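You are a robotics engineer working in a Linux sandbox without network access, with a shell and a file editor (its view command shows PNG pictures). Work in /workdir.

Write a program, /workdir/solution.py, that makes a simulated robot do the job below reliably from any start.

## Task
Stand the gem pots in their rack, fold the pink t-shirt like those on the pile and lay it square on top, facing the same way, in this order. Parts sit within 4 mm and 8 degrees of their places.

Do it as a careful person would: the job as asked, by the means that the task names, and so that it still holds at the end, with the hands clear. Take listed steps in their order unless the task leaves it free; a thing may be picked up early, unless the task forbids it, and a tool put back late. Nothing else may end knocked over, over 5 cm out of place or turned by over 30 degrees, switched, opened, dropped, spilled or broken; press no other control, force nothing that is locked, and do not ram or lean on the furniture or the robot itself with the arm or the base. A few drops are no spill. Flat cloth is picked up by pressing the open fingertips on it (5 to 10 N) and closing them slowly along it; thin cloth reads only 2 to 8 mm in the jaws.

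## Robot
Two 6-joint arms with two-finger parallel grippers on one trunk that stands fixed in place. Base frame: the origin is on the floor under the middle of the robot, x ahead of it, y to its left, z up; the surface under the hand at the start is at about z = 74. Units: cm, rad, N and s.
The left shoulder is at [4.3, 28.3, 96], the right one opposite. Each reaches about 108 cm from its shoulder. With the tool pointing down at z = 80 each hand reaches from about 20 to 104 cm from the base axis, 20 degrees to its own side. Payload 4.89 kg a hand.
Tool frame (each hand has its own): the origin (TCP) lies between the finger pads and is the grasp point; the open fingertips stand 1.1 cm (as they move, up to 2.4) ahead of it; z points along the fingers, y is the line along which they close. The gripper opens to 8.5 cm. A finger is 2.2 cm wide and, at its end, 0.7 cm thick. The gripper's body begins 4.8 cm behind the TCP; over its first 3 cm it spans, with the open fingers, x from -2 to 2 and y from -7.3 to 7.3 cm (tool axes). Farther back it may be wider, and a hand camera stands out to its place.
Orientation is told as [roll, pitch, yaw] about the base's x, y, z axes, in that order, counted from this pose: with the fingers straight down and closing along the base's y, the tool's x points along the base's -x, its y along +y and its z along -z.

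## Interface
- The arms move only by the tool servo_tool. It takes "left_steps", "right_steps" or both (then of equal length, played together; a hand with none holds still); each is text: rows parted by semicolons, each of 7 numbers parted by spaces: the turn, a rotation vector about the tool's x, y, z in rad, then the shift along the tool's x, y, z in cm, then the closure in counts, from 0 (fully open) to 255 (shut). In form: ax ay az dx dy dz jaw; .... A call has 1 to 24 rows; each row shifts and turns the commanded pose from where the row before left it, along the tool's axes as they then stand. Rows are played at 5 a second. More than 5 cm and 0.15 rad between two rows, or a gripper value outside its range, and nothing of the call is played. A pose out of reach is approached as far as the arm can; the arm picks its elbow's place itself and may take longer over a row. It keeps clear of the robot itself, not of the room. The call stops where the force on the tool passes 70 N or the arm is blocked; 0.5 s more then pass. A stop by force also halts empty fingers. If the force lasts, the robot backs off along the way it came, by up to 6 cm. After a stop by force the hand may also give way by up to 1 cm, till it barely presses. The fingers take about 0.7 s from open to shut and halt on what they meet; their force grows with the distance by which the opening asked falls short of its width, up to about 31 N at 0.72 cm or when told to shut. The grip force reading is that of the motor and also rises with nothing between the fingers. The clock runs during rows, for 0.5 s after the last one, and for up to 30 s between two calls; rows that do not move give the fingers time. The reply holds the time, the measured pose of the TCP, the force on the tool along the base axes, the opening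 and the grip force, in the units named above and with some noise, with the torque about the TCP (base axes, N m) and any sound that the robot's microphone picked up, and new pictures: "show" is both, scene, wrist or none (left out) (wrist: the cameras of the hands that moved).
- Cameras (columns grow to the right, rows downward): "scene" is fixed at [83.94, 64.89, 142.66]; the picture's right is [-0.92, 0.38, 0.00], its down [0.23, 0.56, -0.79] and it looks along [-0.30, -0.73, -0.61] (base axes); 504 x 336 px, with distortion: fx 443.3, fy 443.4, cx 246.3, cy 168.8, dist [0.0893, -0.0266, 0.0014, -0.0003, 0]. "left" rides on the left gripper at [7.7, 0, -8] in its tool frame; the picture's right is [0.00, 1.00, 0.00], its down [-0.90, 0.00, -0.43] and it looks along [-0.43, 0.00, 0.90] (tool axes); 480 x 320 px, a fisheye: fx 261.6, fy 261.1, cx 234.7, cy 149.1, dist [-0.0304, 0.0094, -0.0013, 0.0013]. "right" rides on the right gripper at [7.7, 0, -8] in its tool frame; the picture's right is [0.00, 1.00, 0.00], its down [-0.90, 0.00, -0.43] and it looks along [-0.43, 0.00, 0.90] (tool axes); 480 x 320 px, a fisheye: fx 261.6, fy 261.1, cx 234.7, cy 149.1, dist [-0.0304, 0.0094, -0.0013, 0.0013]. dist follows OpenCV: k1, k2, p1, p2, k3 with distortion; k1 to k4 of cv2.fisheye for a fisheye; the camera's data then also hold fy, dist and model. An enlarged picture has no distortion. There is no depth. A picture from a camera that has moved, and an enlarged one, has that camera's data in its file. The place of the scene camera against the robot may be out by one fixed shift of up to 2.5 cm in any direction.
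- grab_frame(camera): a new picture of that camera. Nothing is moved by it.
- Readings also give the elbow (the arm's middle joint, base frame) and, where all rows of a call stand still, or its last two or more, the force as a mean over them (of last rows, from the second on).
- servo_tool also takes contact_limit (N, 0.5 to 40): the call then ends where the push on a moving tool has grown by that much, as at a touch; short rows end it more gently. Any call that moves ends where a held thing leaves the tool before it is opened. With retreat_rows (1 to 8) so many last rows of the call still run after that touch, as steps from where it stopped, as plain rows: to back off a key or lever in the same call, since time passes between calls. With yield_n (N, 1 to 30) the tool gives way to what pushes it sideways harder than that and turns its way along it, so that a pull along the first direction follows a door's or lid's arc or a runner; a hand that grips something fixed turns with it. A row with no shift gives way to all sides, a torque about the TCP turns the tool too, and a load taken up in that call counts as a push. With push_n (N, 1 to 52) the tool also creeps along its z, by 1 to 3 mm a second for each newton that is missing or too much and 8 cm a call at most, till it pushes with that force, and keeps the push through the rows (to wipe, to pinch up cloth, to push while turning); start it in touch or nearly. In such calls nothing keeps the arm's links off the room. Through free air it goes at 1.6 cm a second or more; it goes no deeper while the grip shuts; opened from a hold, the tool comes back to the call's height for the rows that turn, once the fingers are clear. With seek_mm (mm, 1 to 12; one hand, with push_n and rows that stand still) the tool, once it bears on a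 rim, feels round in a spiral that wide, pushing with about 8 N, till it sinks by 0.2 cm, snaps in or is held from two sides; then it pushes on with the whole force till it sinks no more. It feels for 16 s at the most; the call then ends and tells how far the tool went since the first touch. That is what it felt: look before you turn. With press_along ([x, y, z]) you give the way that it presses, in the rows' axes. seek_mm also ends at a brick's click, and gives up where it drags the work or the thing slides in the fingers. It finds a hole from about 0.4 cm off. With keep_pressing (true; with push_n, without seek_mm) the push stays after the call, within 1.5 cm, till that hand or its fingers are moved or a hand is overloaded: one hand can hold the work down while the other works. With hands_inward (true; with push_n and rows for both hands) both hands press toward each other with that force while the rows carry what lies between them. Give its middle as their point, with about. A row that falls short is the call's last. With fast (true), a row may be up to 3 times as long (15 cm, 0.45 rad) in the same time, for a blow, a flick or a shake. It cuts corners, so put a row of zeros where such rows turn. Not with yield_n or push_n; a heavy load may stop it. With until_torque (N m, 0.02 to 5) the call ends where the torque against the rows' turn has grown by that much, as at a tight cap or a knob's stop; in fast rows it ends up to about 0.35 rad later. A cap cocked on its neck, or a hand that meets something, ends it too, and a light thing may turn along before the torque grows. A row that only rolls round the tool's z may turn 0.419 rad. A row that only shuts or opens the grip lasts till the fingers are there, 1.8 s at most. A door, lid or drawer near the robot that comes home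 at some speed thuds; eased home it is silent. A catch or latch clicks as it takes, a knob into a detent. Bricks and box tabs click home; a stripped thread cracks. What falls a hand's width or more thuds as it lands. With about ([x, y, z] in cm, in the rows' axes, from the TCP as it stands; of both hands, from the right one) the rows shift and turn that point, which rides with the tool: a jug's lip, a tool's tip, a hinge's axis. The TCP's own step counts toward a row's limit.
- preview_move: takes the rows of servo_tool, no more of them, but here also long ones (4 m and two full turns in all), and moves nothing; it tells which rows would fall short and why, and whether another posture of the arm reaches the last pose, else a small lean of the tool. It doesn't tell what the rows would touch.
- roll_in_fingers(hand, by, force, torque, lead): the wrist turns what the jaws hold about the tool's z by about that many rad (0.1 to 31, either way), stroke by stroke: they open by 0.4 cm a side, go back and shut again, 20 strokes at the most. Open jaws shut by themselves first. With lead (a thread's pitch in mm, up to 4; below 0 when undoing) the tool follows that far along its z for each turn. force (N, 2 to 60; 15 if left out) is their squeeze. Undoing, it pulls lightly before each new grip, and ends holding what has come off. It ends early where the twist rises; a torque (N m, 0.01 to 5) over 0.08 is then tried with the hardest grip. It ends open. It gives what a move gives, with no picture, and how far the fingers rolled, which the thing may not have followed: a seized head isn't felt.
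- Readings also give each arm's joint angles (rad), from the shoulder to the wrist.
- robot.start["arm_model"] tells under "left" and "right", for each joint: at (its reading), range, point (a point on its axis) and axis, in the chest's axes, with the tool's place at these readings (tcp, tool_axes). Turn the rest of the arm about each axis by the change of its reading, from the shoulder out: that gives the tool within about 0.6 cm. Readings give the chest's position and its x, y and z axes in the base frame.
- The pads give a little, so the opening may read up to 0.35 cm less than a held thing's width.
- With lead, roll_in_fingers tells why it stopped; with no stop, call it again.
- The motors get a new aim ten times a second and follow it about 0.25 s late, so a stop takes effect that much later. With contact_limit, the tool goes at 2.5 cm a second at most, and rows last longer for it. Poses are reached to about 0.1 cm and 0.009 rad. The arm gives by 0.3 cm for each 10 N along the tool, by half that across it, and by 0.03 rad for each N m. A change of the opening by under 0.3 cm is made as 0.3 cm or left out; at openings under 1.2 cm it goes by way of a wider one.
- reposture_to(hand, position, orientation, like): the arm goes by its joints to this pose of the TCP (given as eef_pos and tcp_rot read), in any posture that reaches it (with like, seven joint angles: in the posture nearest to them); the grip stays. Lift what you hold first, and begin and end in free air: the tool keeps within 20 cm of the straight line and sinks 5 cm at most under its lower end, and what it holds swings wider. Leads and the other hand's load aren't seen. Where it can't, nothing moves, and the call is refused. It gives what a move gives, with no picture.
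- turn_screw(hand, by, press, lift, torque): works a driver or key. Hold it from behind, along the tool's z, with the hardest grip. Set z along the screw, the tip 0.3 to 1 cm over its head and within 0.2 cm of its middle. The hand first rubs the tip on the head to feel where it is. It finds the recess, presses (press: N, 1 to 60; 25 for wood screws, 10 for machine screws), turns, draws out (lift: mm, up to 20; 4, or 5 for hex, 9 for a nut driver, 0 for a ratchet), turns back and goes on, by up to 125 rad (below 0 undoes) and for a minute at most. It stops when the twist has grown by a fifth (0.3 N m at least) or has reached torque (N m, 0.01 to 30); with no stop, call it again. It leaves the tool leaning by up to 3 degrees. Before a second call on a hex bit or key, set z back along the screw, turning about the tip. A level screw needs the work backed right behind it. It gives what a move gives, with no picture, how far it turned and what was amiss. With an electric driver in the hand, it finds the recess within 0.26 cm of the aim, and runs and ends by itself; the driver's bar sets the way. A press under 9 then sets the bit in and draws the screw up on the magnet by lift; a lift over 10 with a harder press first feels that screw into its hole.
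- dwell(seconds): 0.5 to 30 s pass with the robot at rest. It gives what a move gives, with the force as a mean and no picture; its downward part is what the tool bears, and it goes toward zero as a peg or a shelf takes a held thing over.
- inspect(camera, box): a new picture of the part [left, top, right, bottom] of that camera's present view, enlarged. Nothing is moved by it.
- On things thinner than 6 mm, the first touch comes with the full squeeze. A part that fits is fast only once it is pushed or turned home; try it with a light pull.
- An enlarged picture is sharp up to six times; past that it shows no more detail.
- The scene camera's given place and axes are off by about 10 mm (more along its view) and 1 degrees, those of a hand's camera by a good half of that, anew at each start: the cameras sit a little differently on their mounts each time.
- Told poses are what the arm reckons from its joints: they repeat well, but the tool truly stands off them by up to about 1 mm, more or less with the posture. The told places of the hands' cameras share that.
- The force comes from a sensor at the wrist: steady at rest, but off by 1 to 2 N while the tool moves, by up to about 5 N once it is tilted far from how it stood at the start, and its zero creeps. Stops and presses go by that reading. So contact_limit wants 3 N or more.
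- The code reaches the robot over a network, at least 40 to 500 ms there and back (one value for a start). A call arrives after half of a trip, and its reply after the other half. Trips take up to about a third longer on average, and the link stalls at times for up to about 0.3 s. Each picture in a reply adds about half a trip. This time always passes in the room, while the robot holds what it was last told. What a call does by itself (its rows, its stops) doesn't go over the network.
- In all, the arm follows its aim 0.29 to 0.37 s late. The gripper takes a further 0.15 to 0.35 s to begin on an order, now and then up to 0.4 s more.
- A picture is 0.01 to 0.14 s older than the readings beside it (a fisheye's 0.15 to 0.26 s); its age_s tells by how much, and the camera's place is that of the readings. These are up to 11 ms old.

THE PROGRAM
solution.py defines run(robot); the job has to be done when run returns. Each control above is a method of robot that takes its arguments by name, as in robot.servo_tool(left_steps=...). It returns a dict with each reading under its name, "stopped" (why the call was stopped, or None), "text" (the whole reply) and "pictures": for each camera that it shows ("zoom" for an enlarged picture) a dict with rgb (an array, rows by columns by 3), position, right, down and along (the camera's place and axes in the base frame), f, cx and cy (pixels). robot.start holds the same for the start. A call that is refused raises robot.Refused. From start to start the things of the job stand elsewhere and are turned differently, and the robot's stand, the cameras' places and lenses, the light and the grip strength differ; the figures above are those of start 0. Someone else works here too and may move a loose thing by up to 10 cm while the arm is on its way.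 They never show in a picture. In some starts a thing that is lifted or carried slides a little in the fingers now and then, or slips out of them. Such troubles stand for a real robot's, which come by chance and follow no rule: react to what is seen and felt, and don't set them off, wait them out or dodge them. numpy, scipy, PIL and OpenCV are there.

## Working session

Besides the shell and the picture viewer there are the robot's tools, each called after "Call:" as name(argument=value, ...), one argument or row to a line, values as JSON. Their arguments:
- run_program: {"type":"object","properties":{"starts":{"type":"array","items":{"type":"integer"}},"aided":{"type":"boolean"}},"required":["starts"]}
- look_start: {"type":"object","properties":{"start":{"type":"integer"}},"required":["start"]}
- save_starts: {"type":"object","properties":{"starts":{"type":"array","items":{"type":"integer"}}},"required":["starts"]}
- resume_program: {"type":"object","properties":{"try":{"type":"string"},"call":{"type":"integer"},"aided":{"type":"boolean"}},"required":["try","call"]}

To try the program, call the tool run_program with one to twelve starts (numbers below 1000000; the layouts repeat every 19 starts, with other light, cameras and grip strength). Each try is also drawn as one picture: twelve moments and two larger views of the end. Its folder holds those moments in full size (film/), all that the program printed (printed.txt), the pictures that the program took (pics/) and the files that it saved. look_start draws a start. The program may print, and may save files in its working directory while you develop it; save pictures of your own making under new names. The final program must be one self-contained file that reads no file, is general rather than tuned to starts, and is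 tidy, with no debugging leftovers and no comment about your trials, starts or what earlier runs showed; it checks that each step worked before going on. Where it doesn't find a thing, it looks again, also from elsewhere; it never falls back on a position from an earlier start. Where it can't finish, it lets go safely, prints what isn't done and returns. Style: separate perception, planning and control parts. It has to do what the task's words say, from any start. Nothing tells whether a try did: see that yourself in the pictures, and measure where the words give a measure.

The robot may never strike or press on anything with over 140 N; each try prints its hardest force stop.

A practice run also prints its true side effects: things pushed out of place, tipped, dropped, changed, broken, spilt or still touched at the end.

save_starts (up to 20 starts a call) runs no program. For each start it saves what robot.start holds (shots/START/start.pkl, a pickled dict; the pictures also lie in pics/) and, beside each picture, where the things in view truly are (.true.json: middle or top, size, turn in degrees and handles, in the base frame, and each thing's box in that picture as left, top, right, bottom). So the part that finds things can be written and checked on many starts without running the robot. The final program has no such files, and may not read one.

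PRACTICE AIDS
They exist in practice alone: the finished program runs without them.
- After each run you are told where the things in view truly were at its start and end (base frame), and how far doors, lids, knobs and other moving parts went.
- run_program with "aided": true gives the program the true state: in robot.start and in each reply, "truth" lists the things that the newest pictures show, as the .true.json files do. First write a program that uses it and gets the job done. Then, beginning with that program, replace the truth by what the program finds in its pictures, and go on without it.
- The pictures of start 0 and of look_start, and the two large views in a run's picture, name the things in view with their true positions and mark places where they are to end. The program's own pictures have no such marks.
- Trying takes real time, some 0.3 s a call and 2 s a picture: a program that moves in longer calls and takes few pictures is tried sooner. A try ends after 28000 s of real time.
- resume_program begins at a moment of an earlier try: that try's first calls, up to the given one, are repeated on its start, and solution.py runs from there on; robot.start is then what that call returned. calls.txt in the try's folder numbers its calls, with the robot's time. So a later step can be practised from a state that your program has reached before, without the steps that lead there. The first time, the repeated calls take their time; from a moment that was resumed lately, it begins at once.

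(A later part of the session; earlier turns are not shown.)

View /workdir/view/m.png

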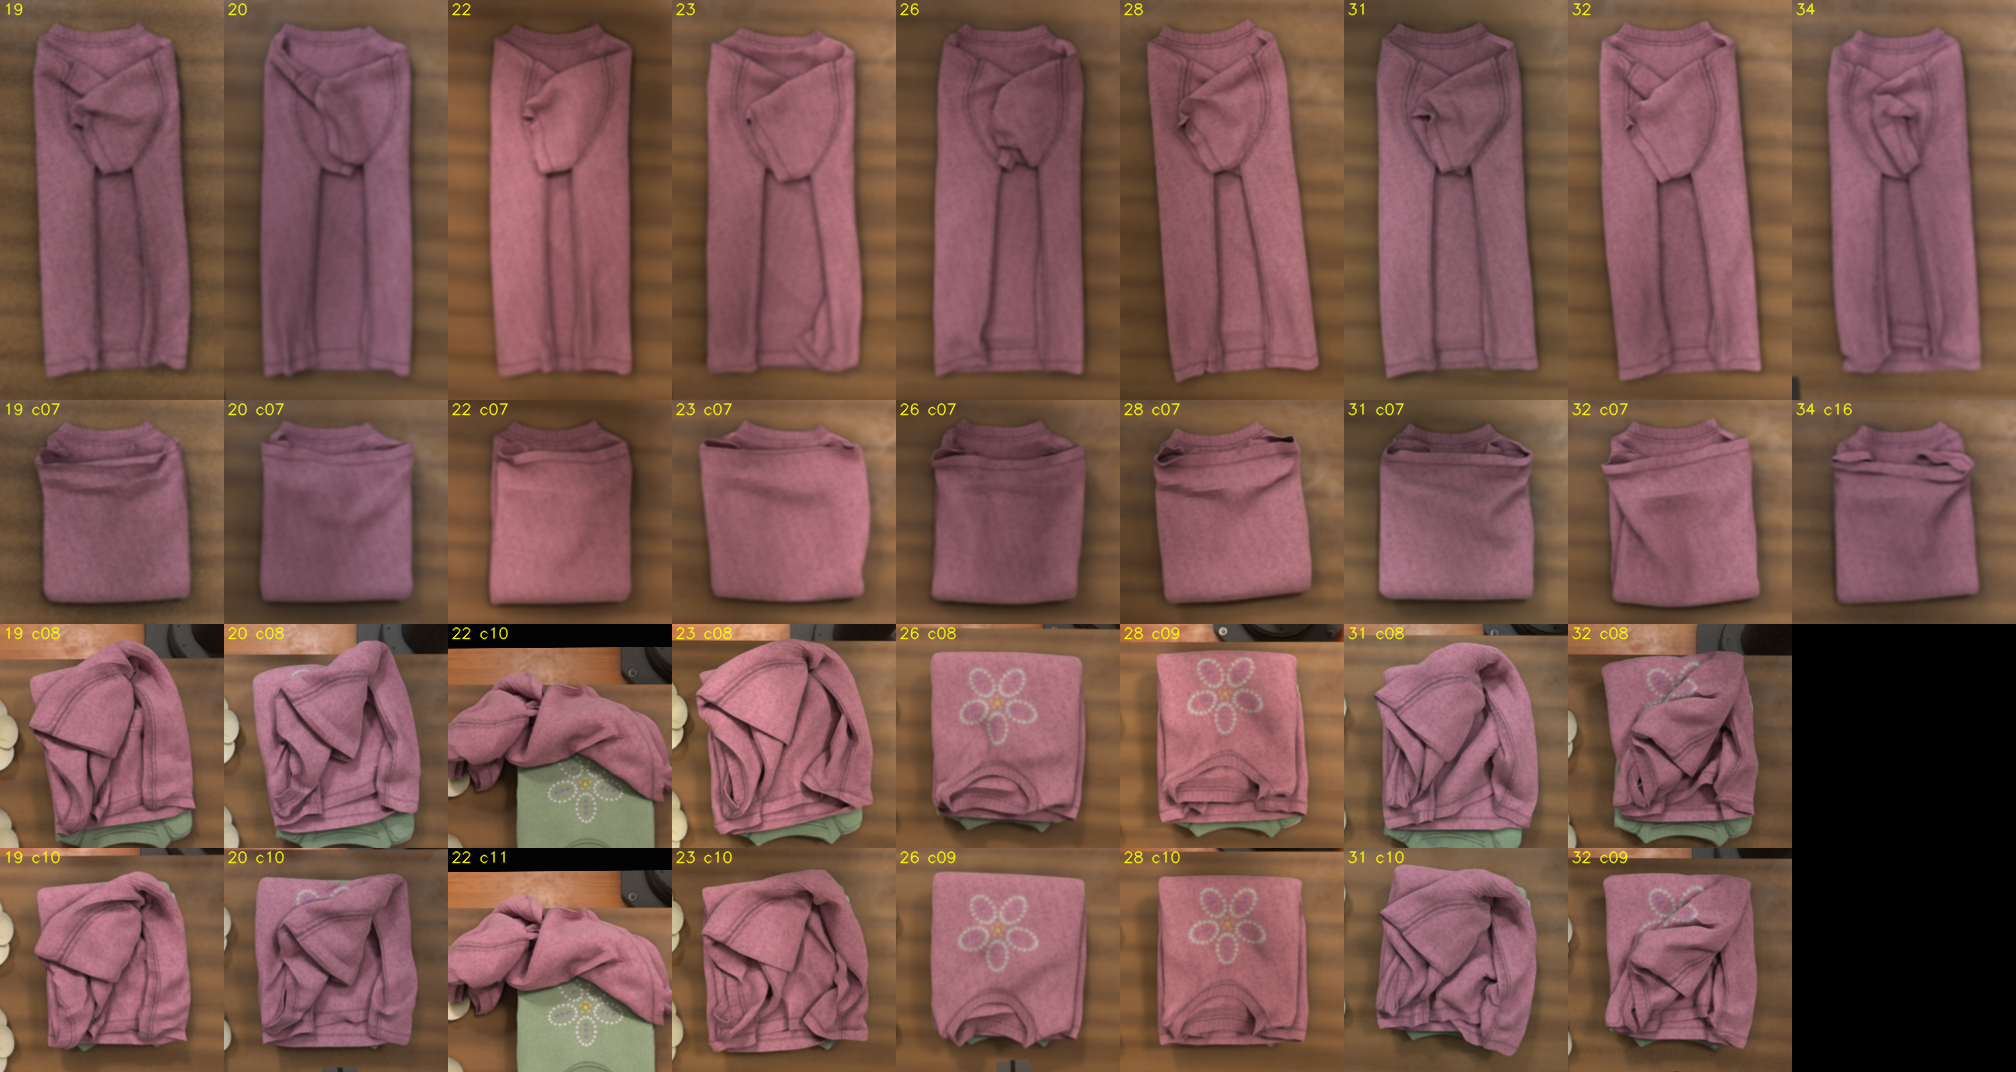

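```bash
cd /workdir; wc -l src/*; cat src/a_head.py src/b_see.py
```

```text
  124 src/a_head.py
  284 src/b_see.py
  123 src/c_cloth.py
  311 src/d_plan.py
  179 src/e_control.py
  234 src/f_pots.py
  392 src/g_shirt.py
  134 src/z_dev.py
 1781 total
"""Stand the gem pots in their rack, then spread, fold and stack the pink t-shirt.

Parts of this file: geometry, perception (pictures to places), planning (places to
poses), control (poses to robot calls) and the job itself. Units: cm, rad, N.
"""
from collections import namedtuple
from itertools import product

import cv2
import numpy as np
from scipy.optimize import least_squares
from scipy.spatial import cKDTree
from scipy.spatial.transform import Rotation

HANDS = ("left", "right")
OTHER = {"left": "right", "right": "left"}
SIDE = {"left": 1.0, "right": -1.0}
UP = np.array([0.0, 0.0, 1.0])

# The robot.
FINGERS_DOWN = np.diag([-1.0, 1.0, -1.0])
FULL_OPENING = 8.5
TIP = 2.4                       # from the TCP to the fingertips, jaws nearly shut
HALF_FINGER = 1.1
CAMERA_AT = np.array([7.7, 0.0, -8.0])
CAMERA_TILT = 0.444
ARM_BASE = {"left": np.array([6.0, 42.0, 96.0]), "right": np.array([6.0, -42.0, 96.0])}
ARM_OFFSET, WRIST_LINK, HAND_LENGTH, ARM_LENGTH = 13.4, 10.0, 24.2, 80.0
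NOMINAL_TABLE = 74.0

# The things of the job.
LID_RADIUS, LID_THICKNESS, LID_MIDDLE = 2.0, 0.92, 3.33
RACK_HALF, RACK_HEIGHT = np.array([10.0, 3.4]), 1.7
WELLS, WELL_RADIUS, WELL_FLOOR = (-6.8, 0.0, 6.8), 2.02, 0.6
PILE_HEIGHT = 3.8

# The flat shirt: u runs from the collar to the hem, v across.
SHIRT_LENGTH, HALF_BODY = 42.3, 15.5
SLEEVE_TIP, CUFF_END, ARMPIT = (10.3, 23.7), (18.8, 19.3), (18.3, 15.9)
HALF_OUTLINE = [(1.0, 0.0), (0.0, 4.5), (1.3, 5.8), (4.3, 12.8), SLEEVE_TIP, CUFF_END,
                ARMPIT, (SHIRT_LENGTH, HALF_BODY)]
SHIRT_OUTLINE = np.array(HALF_OUTLINE + [(u, -v) for u, v in HALF_OUTLINE[:0:-1]])


class Trouble(Exception):
    """A step did not work; the text says how."""


# --------------------------------------------------------------------------- geometry

def heading(angle):
    return np.array([np.cos(angle), np.sin(angle)])


def bearing(vector):
    return float(np.arctan2(vector[1], vector[0]))


def wrap(angle):
    return (angle + np.pi) % (2 * np.pi) - np.pi


def length(vector):
    return np.linalg.norm(vector, axis=-1)


def unit(vector):
    return np.asarray(vector, float) / max(length(vector), 1e-9)


def at_height(xy, z):
    xy = np.asarray(xy, float)[..., :2]
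    return np.concatenate([xy, np.full(xy.shape[:-1] + (1,), z)], axis=-1)


def turn(rotation_vector):
    return Rotation.from_rotvec(rotation_vector).as_matrix()


def fingers_down(yaw, lean=0.0):
    """Tool axes: the camera lies behind `yaw`, and the fingers lean forward by `lean`."""
    return turn(UP * yaw) @ turn([0.0, -lean, 0.0]) @ FINGERS_DOWN


def leaned(axes, toward, angle):
    """Tool axes with the fingers swung toward a level direction."""
    return turn(np.cross(at_height(toward, 0.0), UP) * angle) @ axes


class Frame(namedtuple("Frame", "x y angle")):
    """A place and direction on the table."""

    @property
    def origin(self):
        return np.array([self.x, self.y])

    @property
    def axes(self):
        return np.array([heading(self.angle), heading(self.angle + np.pi / 2)])

    def out(self, points):
        return np.asarray(points, float) @ self.axes + self.origin

    def into(self, points):
        return (np.asarray(points, float) - self.origin) @ self.axes.T


def box_corners(half):
    return np.array([(1, 1), (-1, 1), (-1, -1), (1, -1)]) * np.asarray(half, float)


def along_outline(polygon, spacing):
    """Evenly spaced points on a closed polygon."""
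    closed = np.vstack([polygon, polygon[:1]])
    run = np.concatenate([[0.0], np.cumsum(length(np.diff(closed, axis=0)))])
    stops = np.arange(0.0, run[-1], spacing)
    return np.column_stack([np.interp(stops, run, closed[:, k]) for k in (0, 1)])


def box_distance(frame, half, points):
    """How far points lie outside a rectangle; negative inside."""
    excess = np.abs(frame.into(points)) - half
    return length(np.maximum(excess, 0.0)) + np.minimum(excess.max(axis=-1), 0.0)


# ------------------------------------------------------------------------- perception

class View:
    """An enlarged hand-camera picture, with the camera's mounting error taken out."""

    def __init__(self, picture, mount, wood):
        self.picture, self.wood = picture, wood
        self.told_position = np.array(picture["position"], float)
        self.told_axes = np.column_stack([picture[k] for k in ("right", "down", "along")])
        self.position = self.told_position + self.told_axes @ mount[:3]
        self.axes = self.told_axes @ turn(mount[3:])

    def local(self, points):
        """Points in the camera's axes: right, down, along."""
        return (np.asarray(points, float) - self.position) @ self.axes

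    def plan(self, centre, half, z, scale):
        """The picture as a map of the level plane at height z, `scale` pixels to a cm."""
        steps = np.arange(-half, half, 1.0 / scale)
        grid = np.stack(np.meshgrid(centre[0] + steps, centre[1] + steps, indexing="ij"), -1)
        local = self.local(at_height(grid, z))
        slopes = local[..., :2] / np.maximum(local[..., 2:], 1e-3)
        rgb = np.asarray(self.picture["rgb"], np.float32)
        pixels = (slopes * self.picture["f"] + [self.picture["cx"], self.picture["cy"]])
        pixels = pixels.astype(np.float32)
        shrink = self.picture["f"] / length(at_height(centre, z) - self.position) / scale
        rgb = cv2.GaussianBlur(rgb, (0, 0), max(0.7, 0.4 * shrink))
        logs = np.log(cv2.remap(rgb, pixels[..., 0], pixels[..., 1], cv2.INTER_LINEAR) + 4.0)
        tone = np.dstack([logs[..., 0] - logs[..., 1], logs[..., 2] - logs[..., 1], logs[..., 1]])
        inside = np.all((pixels > 1) & (pixels < np.array(rgb.shape[1::-1]) - 2), axis=-1)
        on_hand = (slopes[..., 1] > 0.15) & (tone[..., 0] - self.wood[0] < -0.1) & (
            tone[..., 1] - self.wood[1] < 0.5) & (tone[..., 2] - self.wood[2] < -0.1)
        on_hand = morph(morph(on_hand, cv2.MORPH_OPEN, 1), cv2.MORPH_DILATE, 0.4 * scale)
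        return Plan(tone - self.wood.astype(np.float32), inside & ~on_hand, grid, scale)


class Plan:
    """A map of colours relative to the table's wood: log red/green, blue/green, green."""

    def __init__(self, tone, seen, grid, scale):
        self.tone, self.seen, self.grid, self.scale = tone, seen, grid, scale
        self.red, self.blue, self.light = tone[..., 0], tone[..., 1], tone[..., 2]

    def to_table(self, pixels):
        return np.asarray(pixels, float)[..., ::-1] / self.scale + self.grid[0, 0]

    def to_pixels(self, points):
        return ((np.asarray(points, float) - self.grid[0, 0]) * self.scale)[..., ::-1]

    def sample(self, layer, points):
        pixels = self.to_pixels(points).astype(np.float32)
        flat = pixels.reshape(1, -1, 2)
        values = cv2.remap(layer.astype(np.float32), flat[..., 0], flat[..., 1], cv2.INTER_LINEAR)
        return values.reshape(pixels.shape[:-1])

    def outlines(self, mask, least_area):
        """Outlines of the mask's patches on the table, the largest first."""
        found, _ = cv2.findContours(mask.astype(np.uint8), cv2.RETR_EXTERNAL, cv2.CHAIN_APPROX_NONE)
        found = [c for c in found if cv2.contourArea(c) >= least_area * self.scale ** 2]
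        return [self.to_table(c[:, 0]) for c in sorted(found, key=cv2.contourArea, reverse=True)]

    def fill(self, polygon):
        mask = np.zeros(self.seen.shape, np.uint8)
        cv2.fillPoly(mask, [np.round(self.to_pixels(polygon) * 8).astype(np.int32)], 1, shift=3)
        return mask.astype(bool)

    def purple(self):
        return self.seen & (self.blue > 0.8) & (self.blue - self.red > 0.72)

    def pink(self):
        mask = (self.blue > 0.18) & (self.blue + 1.2 * self.red > 0.25) & (self.blue - self.red < 0.68)
        return morph(self.seen & mask, cv2.MORPH_OPEN, 0.3 * self.scale)

    def green(self):
        mask = (self.red < -0.33) & (self.blue > 0.0) & (self.blue < 0.45)
        return morph(self.seen & mask, cv2.MORPH_OPEN, 0.3 * self.scale)

    def bare(self):
        return self.seen & (np.abs(self.red) < 0.13) & (self.blue > -0.16) & (self.blue < 0.27)


def morph(mask, operation, radius):
    size = 2 * max(1, int(round(radius))) + 1
    disc = cv2.getStructuringElement(cv2.MORPH_ELLIPSE, (size, size))
    return cv2.morphologyEx(mask.astype(np.uint8), operation, disc).astype(bool)


def area_and_middle(outline):
    moments = cv2.moments(outline.astype(np.float32))
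    return moments["m00"], np.array([moments["m10"], moments["m01"]]) / max(moments["m00"], 1e-9)


def hull(outline):
    return cv2.convexHull(outline.astype(np.float32))[:, 0].astype(float)


def wood_tone(plan):
    """The commonest brown of a map, as an offset to the tone it was drawn with."""
    brown = plan.seen & (plan.red - plan.blue > 0.55) & (plan.red - plan.blue < 1.1)
    return np.median(plan.tone[brown if brown.any() else plan.seen], axis=0)


Lid = namedtuple("Lid", "xy z round")


def fit_lid(view, xy, z, free):
    """Lay an upright lid's silhouette on the purple patch near xy; `free` frees its height."""
    plan = view.plan(xy, 5.0, z, 24)
    purple = plan.purple()
    if not purple.any():
        return None
    depth = np.exp(plan.light) * (np.exp(plan.blue) + 2.0 * np.exp(plan.red) - 3.0)
    mask = (depth > 0.4 * np.median(depth[purple])) & morph(purple, cv2.MORPH_DILATE, 6)
    patches = plan.outlines(morph(mask, cv2.MORPH_OPEN, 4), 2.0)
    if not patches:
        return None
    patch = min(patches, key=lambda patch: length(patch.mean(axis=0) - xy))
    normals = heading(np.linspace(0.0, 2 * np.pi, 48, endpoint=False))
    extents = (patch @ normals).max(axis=0) + 0.5 / plan.scale
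    nadir, camera_z = view.position[:2], view.position[2]
    # Seen steeply, the lid's shaded side is too narrow and dark to count in full.
    slant = length(patch.mean(axis=0) - nadir) / (camera_z - z)
    rim_heights = LID_THICKNESS * np.array([[0.5], [0.5 - min(slant / 0.65, 1.0)]])

    def misfit(values):
        scales = (camera_z - z) / (camera_z - values[2] - rim_heights)
        rims = nadir @ normals + scales * ((values[:2] - nadir) @ normals + LID_RADIUS)
        return np.append(rims.max(axis=0) - extents, (values[2] - z) * (0.002 if free else 10.0))

    best = least_squares(misfit, [*patch.mean(axis=0), z], loss="cauchy", f_scale=0.04).x
    errors = np.abs(misfit(best)[:-1])
    return Lid(best[:2], best[2], np.percentile(errors, 70) < (0.12 if free else 0.35))


def find_lids(view, centre, half, z, free=False):
    """The purple lids in a view; they are taken to be at height z unless that is `free`."""
    rough = view.plan(centre, half, z, 4)
    patches = rough.outlines(morph(rough.purple(), cv2.MORPH_CLOSE, 1), 2.5)
    lids = [fit_lid(view, patch.mean(axis=0), z, free) for patch in patches]
    return [lid for lid in lids if lid is not None]


def calibrate(sightings, pots):
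    """Fit both cameras' mounting errors and the lids' places to sightings of the lids.

    A sighting is (hand, view, pot number, where its lid was seen in the camera's axes).
    """
    def misfit(values):
        mounts, places = values[:12].reshape(2, 6), values[12:].reshape(-1, 3)
        terms = [(mounts / ([0.5] * 3 + [0.01] * 3)).ravel(), ((places - pots) / (5.0, 5.0, 0.15)).ravel()]
        for hand, view, number, seen in sightings:
            mount = mounts[HANDS.index(hand)]
            position = view.told_position + view.told_axes @ mount[:3]
            local = (places[number] - position) @ view.told_axes @ turn(mount[3:])
            terms.append((local[:2] - seen[:2] * local[2] / seen[2]) / (0.02 + 0.0007 * local[2]))
            terms.append([(local[2] - seen[2]) / (0.0005 * local[2] ** 2)])
        return np.concatenate(terms)

    best = least_squares(misfit, np.append(np.zeros(12), pots), loss="soft_l1", f_scale=2.0, x_scale="jac").x
    return dict(zip(HANDS, best[:12].reshape(2, 6))), best[12:].reshape(-1, 3)


def find_table(plan):
    """The table's near edge (least x), far edge and left edge (greatest y)."""
    top = morph(plan.bare() | plan.pink(), cv2.MORPH_OPEN, 1)
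    beyond = plan.seen & ~top

    def edge(first, second, axis):
        """The line with the most pixels of `first` just before it and `second` just after."""
        first, second = np.moveaxis(first, axis, 0), np.moveaxis(second, axis, 0)
        counts = np.convolve((first[:-3] & second[3:]).sum(axis=1), np.ones(3) / 3, "same")
        found = plan.grid[0, 0, axis] + (counts.argmax() + 1.5) / plan.scale
        return found if counts.max() > 20.0 * plan.scale else None

    return edge(beyond, top, 0), edge(top, beyond, 0), edge(top, beyond, 1)


def rack_edges():
    """Points on the edges of the rack's top, with normals that point onto the top."""
    points, normals = [], []
    for sign in (1, -1):
        for u in np.linspace(-9.4, 9.4, 24):
            points.append((u, sign * RACK_HALF[1]))
            normals.append((0, -sign))
        for v in np.linspace(-2.8, 2.8, 10):
            points.append((sign * RACK_HALF[0], v))
            normals.append((-sign, 0))
    for u in WELLS:
        for angle in np.linspace(0, 2 * np.pi, 16, endpoint=False):
            points.append((u, 0) + WELL_RADIUS * heading(angle))
            normals.append(heading(angle))
    return np.array(points, float), np.array(normals, float)


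def guess_rack(view, centre, half, z):
    """The best match of a pale wooden bar with three holes."""
    plan = view.plan(centre, half + 12.0, z, 2)
    wooden = plan.seen & (plan.red > -0.24) & (plan.red < 0.1) & (np.abs(plan.blue) < 0.25)
    weight = cv2.GaussianBlur(wooden.astype(np.float32), (0, 0), 14) + 1e-3
    around = cv2.GaussianBlur(plan.light * wooden, (0, 0), 14) / weight
    pale = np.clip((plan.light - around) / 0.35 - plan.red / 0.14 - 0.8, -1.0, 1.0)
    pale = np.where(wooden, pale, np.where(plan.seen & ~plan.purple(), -1.0, 0.0)).astype(np.float32)
    steps = np.arange(-24, 25) / 2.0
    grid = np.stack(np.meshgrid(steps, steps, indexing="ij"), -1)
    best = (-np.inf, None)
    for angle in np.arange(0.0, np.pi, np.pi / 36):
        frame = Frame(0.0, 0.0, angle)
        outside = box_distance(frame, RACK_HALF, grid)
        in_well = np.min([length(frame.into(grid) - (u, 0)) for u in WELLS], axis=0) < WELL_RADIUS
        top, ring = (outside < -0.2) & ~in_well, (outside > 0.6) & (outside < 2.0)
        pattern = (top / top.sum() - ring / ring.sum()).astype(np.float32)
        _, score, _, corner = cv2.minMaxLoc(cv2.matchTemplate(pale, pattern, cv2.TM_CCORR))
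        if score > best[0]:
            best = (score, Frame(*plan.to_table(np.add(corner, 24)), angle))
    return best[1] if best[0] > 0.7 else None


def fit_rack(view, guess, z):
    """Lay the rack's edges on those in the view; None if too few of them agree."""
    plan = view.plan(guess.origin, 13.0, z, 16)
    usable = morph(plan.seen & (plan.blue < 0.3), cv2.MORPH_ERODE, 3)
    points, normals = rack_edges()
    nadir, frame, scale = view.position[:2], guess, 1.0
    for reach in (0.9, 0.5, 0.3):
        offsets = np.arange(-reach, reach + 0.01, 0.02)
        probes = nadir + (frame.out(points[:, None] + normals[:, None] * offsets[:, None]) - nadir) / scale
        step = (normals @ frame.axes)[:, None] * 0.08
        rise = plan.sample(plan.light, probes + step) - plan.sample(plan.light, probes - step)
        rise *= plan.sample(usable, probes) > 0.99
        good = rise.max(axis=1) > 0.08
        if good.sum() < 25:
            return None
        found = probes[np.arange(len(points)), rise.argmax(axis=1)][good]

        def misfit(values):
            local = Frame(*values[:3]).into(nadir + (found - nadir) * values[3])
            return np.append(np.sum((local - points[good]) * normals[good], axis=1), 2.0 * (values[3] - 1.0))

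        *values, scale = least_squares(misfit, [*frame, scale], loss="cauchy", f_scale=0.05).x
        frame = Frame(*values)
    agreeing = normals[good][np.abs(misfit([*frame, scale])[:-1]) < 0.12]
    return frame if np.linalg.eigvalsh(agreeing.T @ agreeing)[0] > 10.0 else None


def find_rack(view, centre, half, z):
    guess = guess_rack(view, centre, half, z)
    return None if guess is None else fit_rack(view, guess, z)


Packet = namedtuple("Packet", "frame half")


def fit_packet(outline, facing):
    """The rectangle round a folded shirt, its first axis within 45 degrees of `facing`."""
    points = along_outline(outline, 0.25)
    angle = facing + (np.radians(cv2.minAreaRect(points.astype(np.float32))[2]) - facing
                      + np.pi / 4) % (np.pi / 2) - np.pi / 4
    local = Frame(*area_and_middle(outline)[1], angle).into(points)
    flanks = [local[(np.abs(local[:, 0]) < 0.7 * local[:, 0].max()) & (sign * local[:, 1] > 0)]
              for sign in (1, -1)]
    angle += np.mean([np.arctan(np.polyfit(*flank.T, 1)[0]) for flank in flanks])
    local = Frame(0.0, 0.0, angle).into(points)
    low, high = np.percentile(local, [1.0, 99.0], axis=0)
    return Packet(Frame(*Frame(0.0, 0.0, angle).out((low + high) / 2), angle), (high - low) / 2)


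def find_pile(view, centre, half, z):
    """The top shirt of the pile, its first axis toward the collar."""
    plan = view.plan(centre, half, z, 6)
    for outline in plan.outlines(morph(plan.green(), cv2.MORPH_CLOSE, 3), 220.0):
        corners = cv2.boxPoints(cv2.minAreaRect(outline.astype(np.float32)))
        packet = fit_packet(outline, bearing(max(np.diff(corners[:3], axis=0), key=length)))
        if not 7.0 < packet.half[1] < packet.half[0] < 14.0:
            continue
        inside = plan.fill(outline)
        across = np.linspace(-0.9, 0.9, 30) * packet.half[1]
        filled = [plan.sample(inside, packet.frame.out([(end * (packet.half[0] - 0.8), v) for v in across])).mean()
                  for end in (1, -1)]
        # The collar's end is the ragged one; the fold at the other end is straight.
        angle = packet.frame.angle + (np.pi if filled[0] > filled[1] else 0.0)
        return Packet(Frame(*packet.frame.origin, wrap(angle)), packet.half)
    return None
```

```bash
cd /workdir; cat src/c_cloth.py
```

```text
Cloth = namedtuple("Cloth", "plan mask outline area middle whole")
Tip = namedtuple("Tip", "xy inward bulk")


def find_cloth(view, centre, half, z):
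    """The pink shirt's silhouette on the plane at height z."""
    plan = view.plan(centre, half, z, 5)
    outlines = plan.outlines(morph(plan.pink(), cv2.MORPH_CLOSE, 3), 110.0)
    if not outlines:
        return None
    mask = plan.fill(outlines[0])
    rim = morph(mask, cv2.MORPH_DILATE, 0.8 * plan.scale) & ~mask
    whole = (rim & ~plan.seen).sum() < 1.5 * plan.scale ** 2
    return Cloth(plan, mask, along_outline(outlines[0], 0.3), *area_and_middle(outlines[0]), whole)


def tip_at(cloth, xy):
    """A point of the outline, with the direction into the cloth and the area of cloth near it."""
    offsets = cloth.plan.grid[cloth.mask] - xy
    return Tip(xy, unit(offsets[length(offsets) < 5.0].mean(axis=0)),
               np.sum(length(offsets) < 8.0) / cloth.plan.scale ** 2)


def find_tips(cloth):
    """The corners that stick out of the silhouette, those farthest from its middle first."""
    points, reach = cloth.outline, 13
    before, after = np.roll(points, reach, axis=0) - points, np.roll(points, -reach, axis=0) - points
    sharpness = np.sum(before * after, axis=1) / (length(before) * length(after) + 1e-9)
    on_hull = cKDTree(along_outline(hull(points), 0.3)).query(points)[0] < 0.4
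    corners = []
    for index in np.argsort(-sharpness):
        if corners and sharpness[index] < -0.65:
            break
        if on_hull[index] and all(length(points[index] - corner) > 5.0 for corner in corners):
            corners.append(points[index])
    corners.sort(key=lambda corner: -length(corner - cloth.middle))
    return [tip_at(cloth, corner) for corner in corners]


def find_hem(cloth):
    """The shirt's frame as told by a hem that lies straight, and the misfit of that hem."""
    depth, best = 12.0, (None, np.inf)
    for angle in np.arange(-np.pi, np.pi, np.pi / 120):
        local = Frame(0.0, 0.0, angle).into(cloth.outline)
        end = np.percentile(local[:, 0], 93)
        band = local[local[:, 0] > end - depth]
        middle = np.mean(np.percentile(band[:, 1], [10, 90]))
        frame = Frame(*Frame(0.0, 0.0, angle).out((end - SHIRT_LENGTH, middle)), angle)
        gaps = box_distance(Frame(end - 50.0, middle, 0.0), (50.0, HALF_BODY), band)
        misfit = np.sqrt(np.mean(gaps ** 2))
        if misfit < best[1]:
            best = (frame, misfit)
    return best


def fit_shirt(cloth, guess):
    """Lay the flat shirt's outline on the silhouette; gives its frame and each point's gap."""
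    pattern, tree = along_outline(SHIRT_OUTLINE, 0.7), cKDTree(cloth.outline)
    firm = (np.abs(pattern[:, 1]) < HALF_BODY + 0.5) & (pattern[:, 0] < SHIRT_LENGTH - 0.1)

    def misfit(values):
        return tree.query(Frame(*values).out(pattern[firm]))[0]

    frame = Frame(*least_squares(misfit, guess, loss="cauchy", f_scale=0.6, x_scale=[1, 1, 0.05]).x)
    return frame, pattern, tree.query(frame.out(pattern))[0]


def lies_flat(cloth, guess):
    """The shirt's frame if it lies spread with both sleeves out, else None."""
    frame, pattern, gaps = fit_shirt(cloth, guess)
    sleeve = np.abs(pattern[:, 1]) > HALF_BODY + 0.5
    hem = pattern[:, 0] > SHIRT_LENGTH - 3.0
    allowed = np.where(sleeve, 3.5, np.where(hem, 3.2, 1.8))
    strays = cKDTree(frame.out(pattern)).query(cloth.outline)[0]
    return frame if np.all(gaps < allowed) and strays.max() < 3.5 else None


def print_area(cloth):
    """The area of the pale print that shows on the cloth; only the front has one."""
    inner = morph(cloth.mask, cv2.MORPH_ERODE, cloth.plan.scale)
    if not inner.any():
        return 0.0
    pale = cloth.plan.red < np.median(cloth.plan.red[inner]) - 0.13
    return (pale & inner).sum() / cloth.plan.scale ** 2


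def flank(cloth, frame, side, first, last):
    """The points of one side's edge between two stations, as (u, distance from the middle)."""
    local = frame.into(cloth.outline) * (1.0, side)
    stations = np.arange(first, last, 1.0)
    slices = [local[np.abs(local[:, 0] - u) < 0.5] for u in stations]
    return np.array([points[points[:, 1].argmax()] for points in slices if len(points)])


def end_points(outline, packet, end):
    """The outermost points at one end of a packet, a finger's width in from its left and right."""
    local = packet.frame.into(outline) * (end, 1.0)
    near = local[(local[:, 0] > packet.half[0] - 10.0) & (local[:, 0] < packet.half[0] - 4.0)]
    points = []
    for side in (1.0, -1.0):
        across = np.median(near[side * near[:, 1] > 0, 1]) - side * 2.3
        points.append((end * local[np.abs(local[:, 1] - across) < HALF_FINGER, 0].max(), across))
    return packet.frame.out(points)


def misplacement(packet, pile):
    """How far a packet's corners would move if it were set square on the pile."""
    corners = box_corners(pile.half)
    return length(packet.frame.out(corners) - pile.frame.out(corners)).max()


def flaw_of(cloth, packet, pile):
    """What is wrong with the folded shirt on the pile, or None."""
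    local = pile.frame.into(cloth.outline)
    if np.abs(np.array([local.max(axis=0), -local.min(axis=0)]) - pile.half).max() > 2.5:
        return "does not lie within its edges"
    if np.abs(packet.half - pile.half).max() > 1.25:
        return "is not of the others' size"
    if cloth.area < 0.8 * 4 * np.prod(packet.half):
        return "is not square"
    return None if print_area(cloth) > 2.0 else "is not face up"
```

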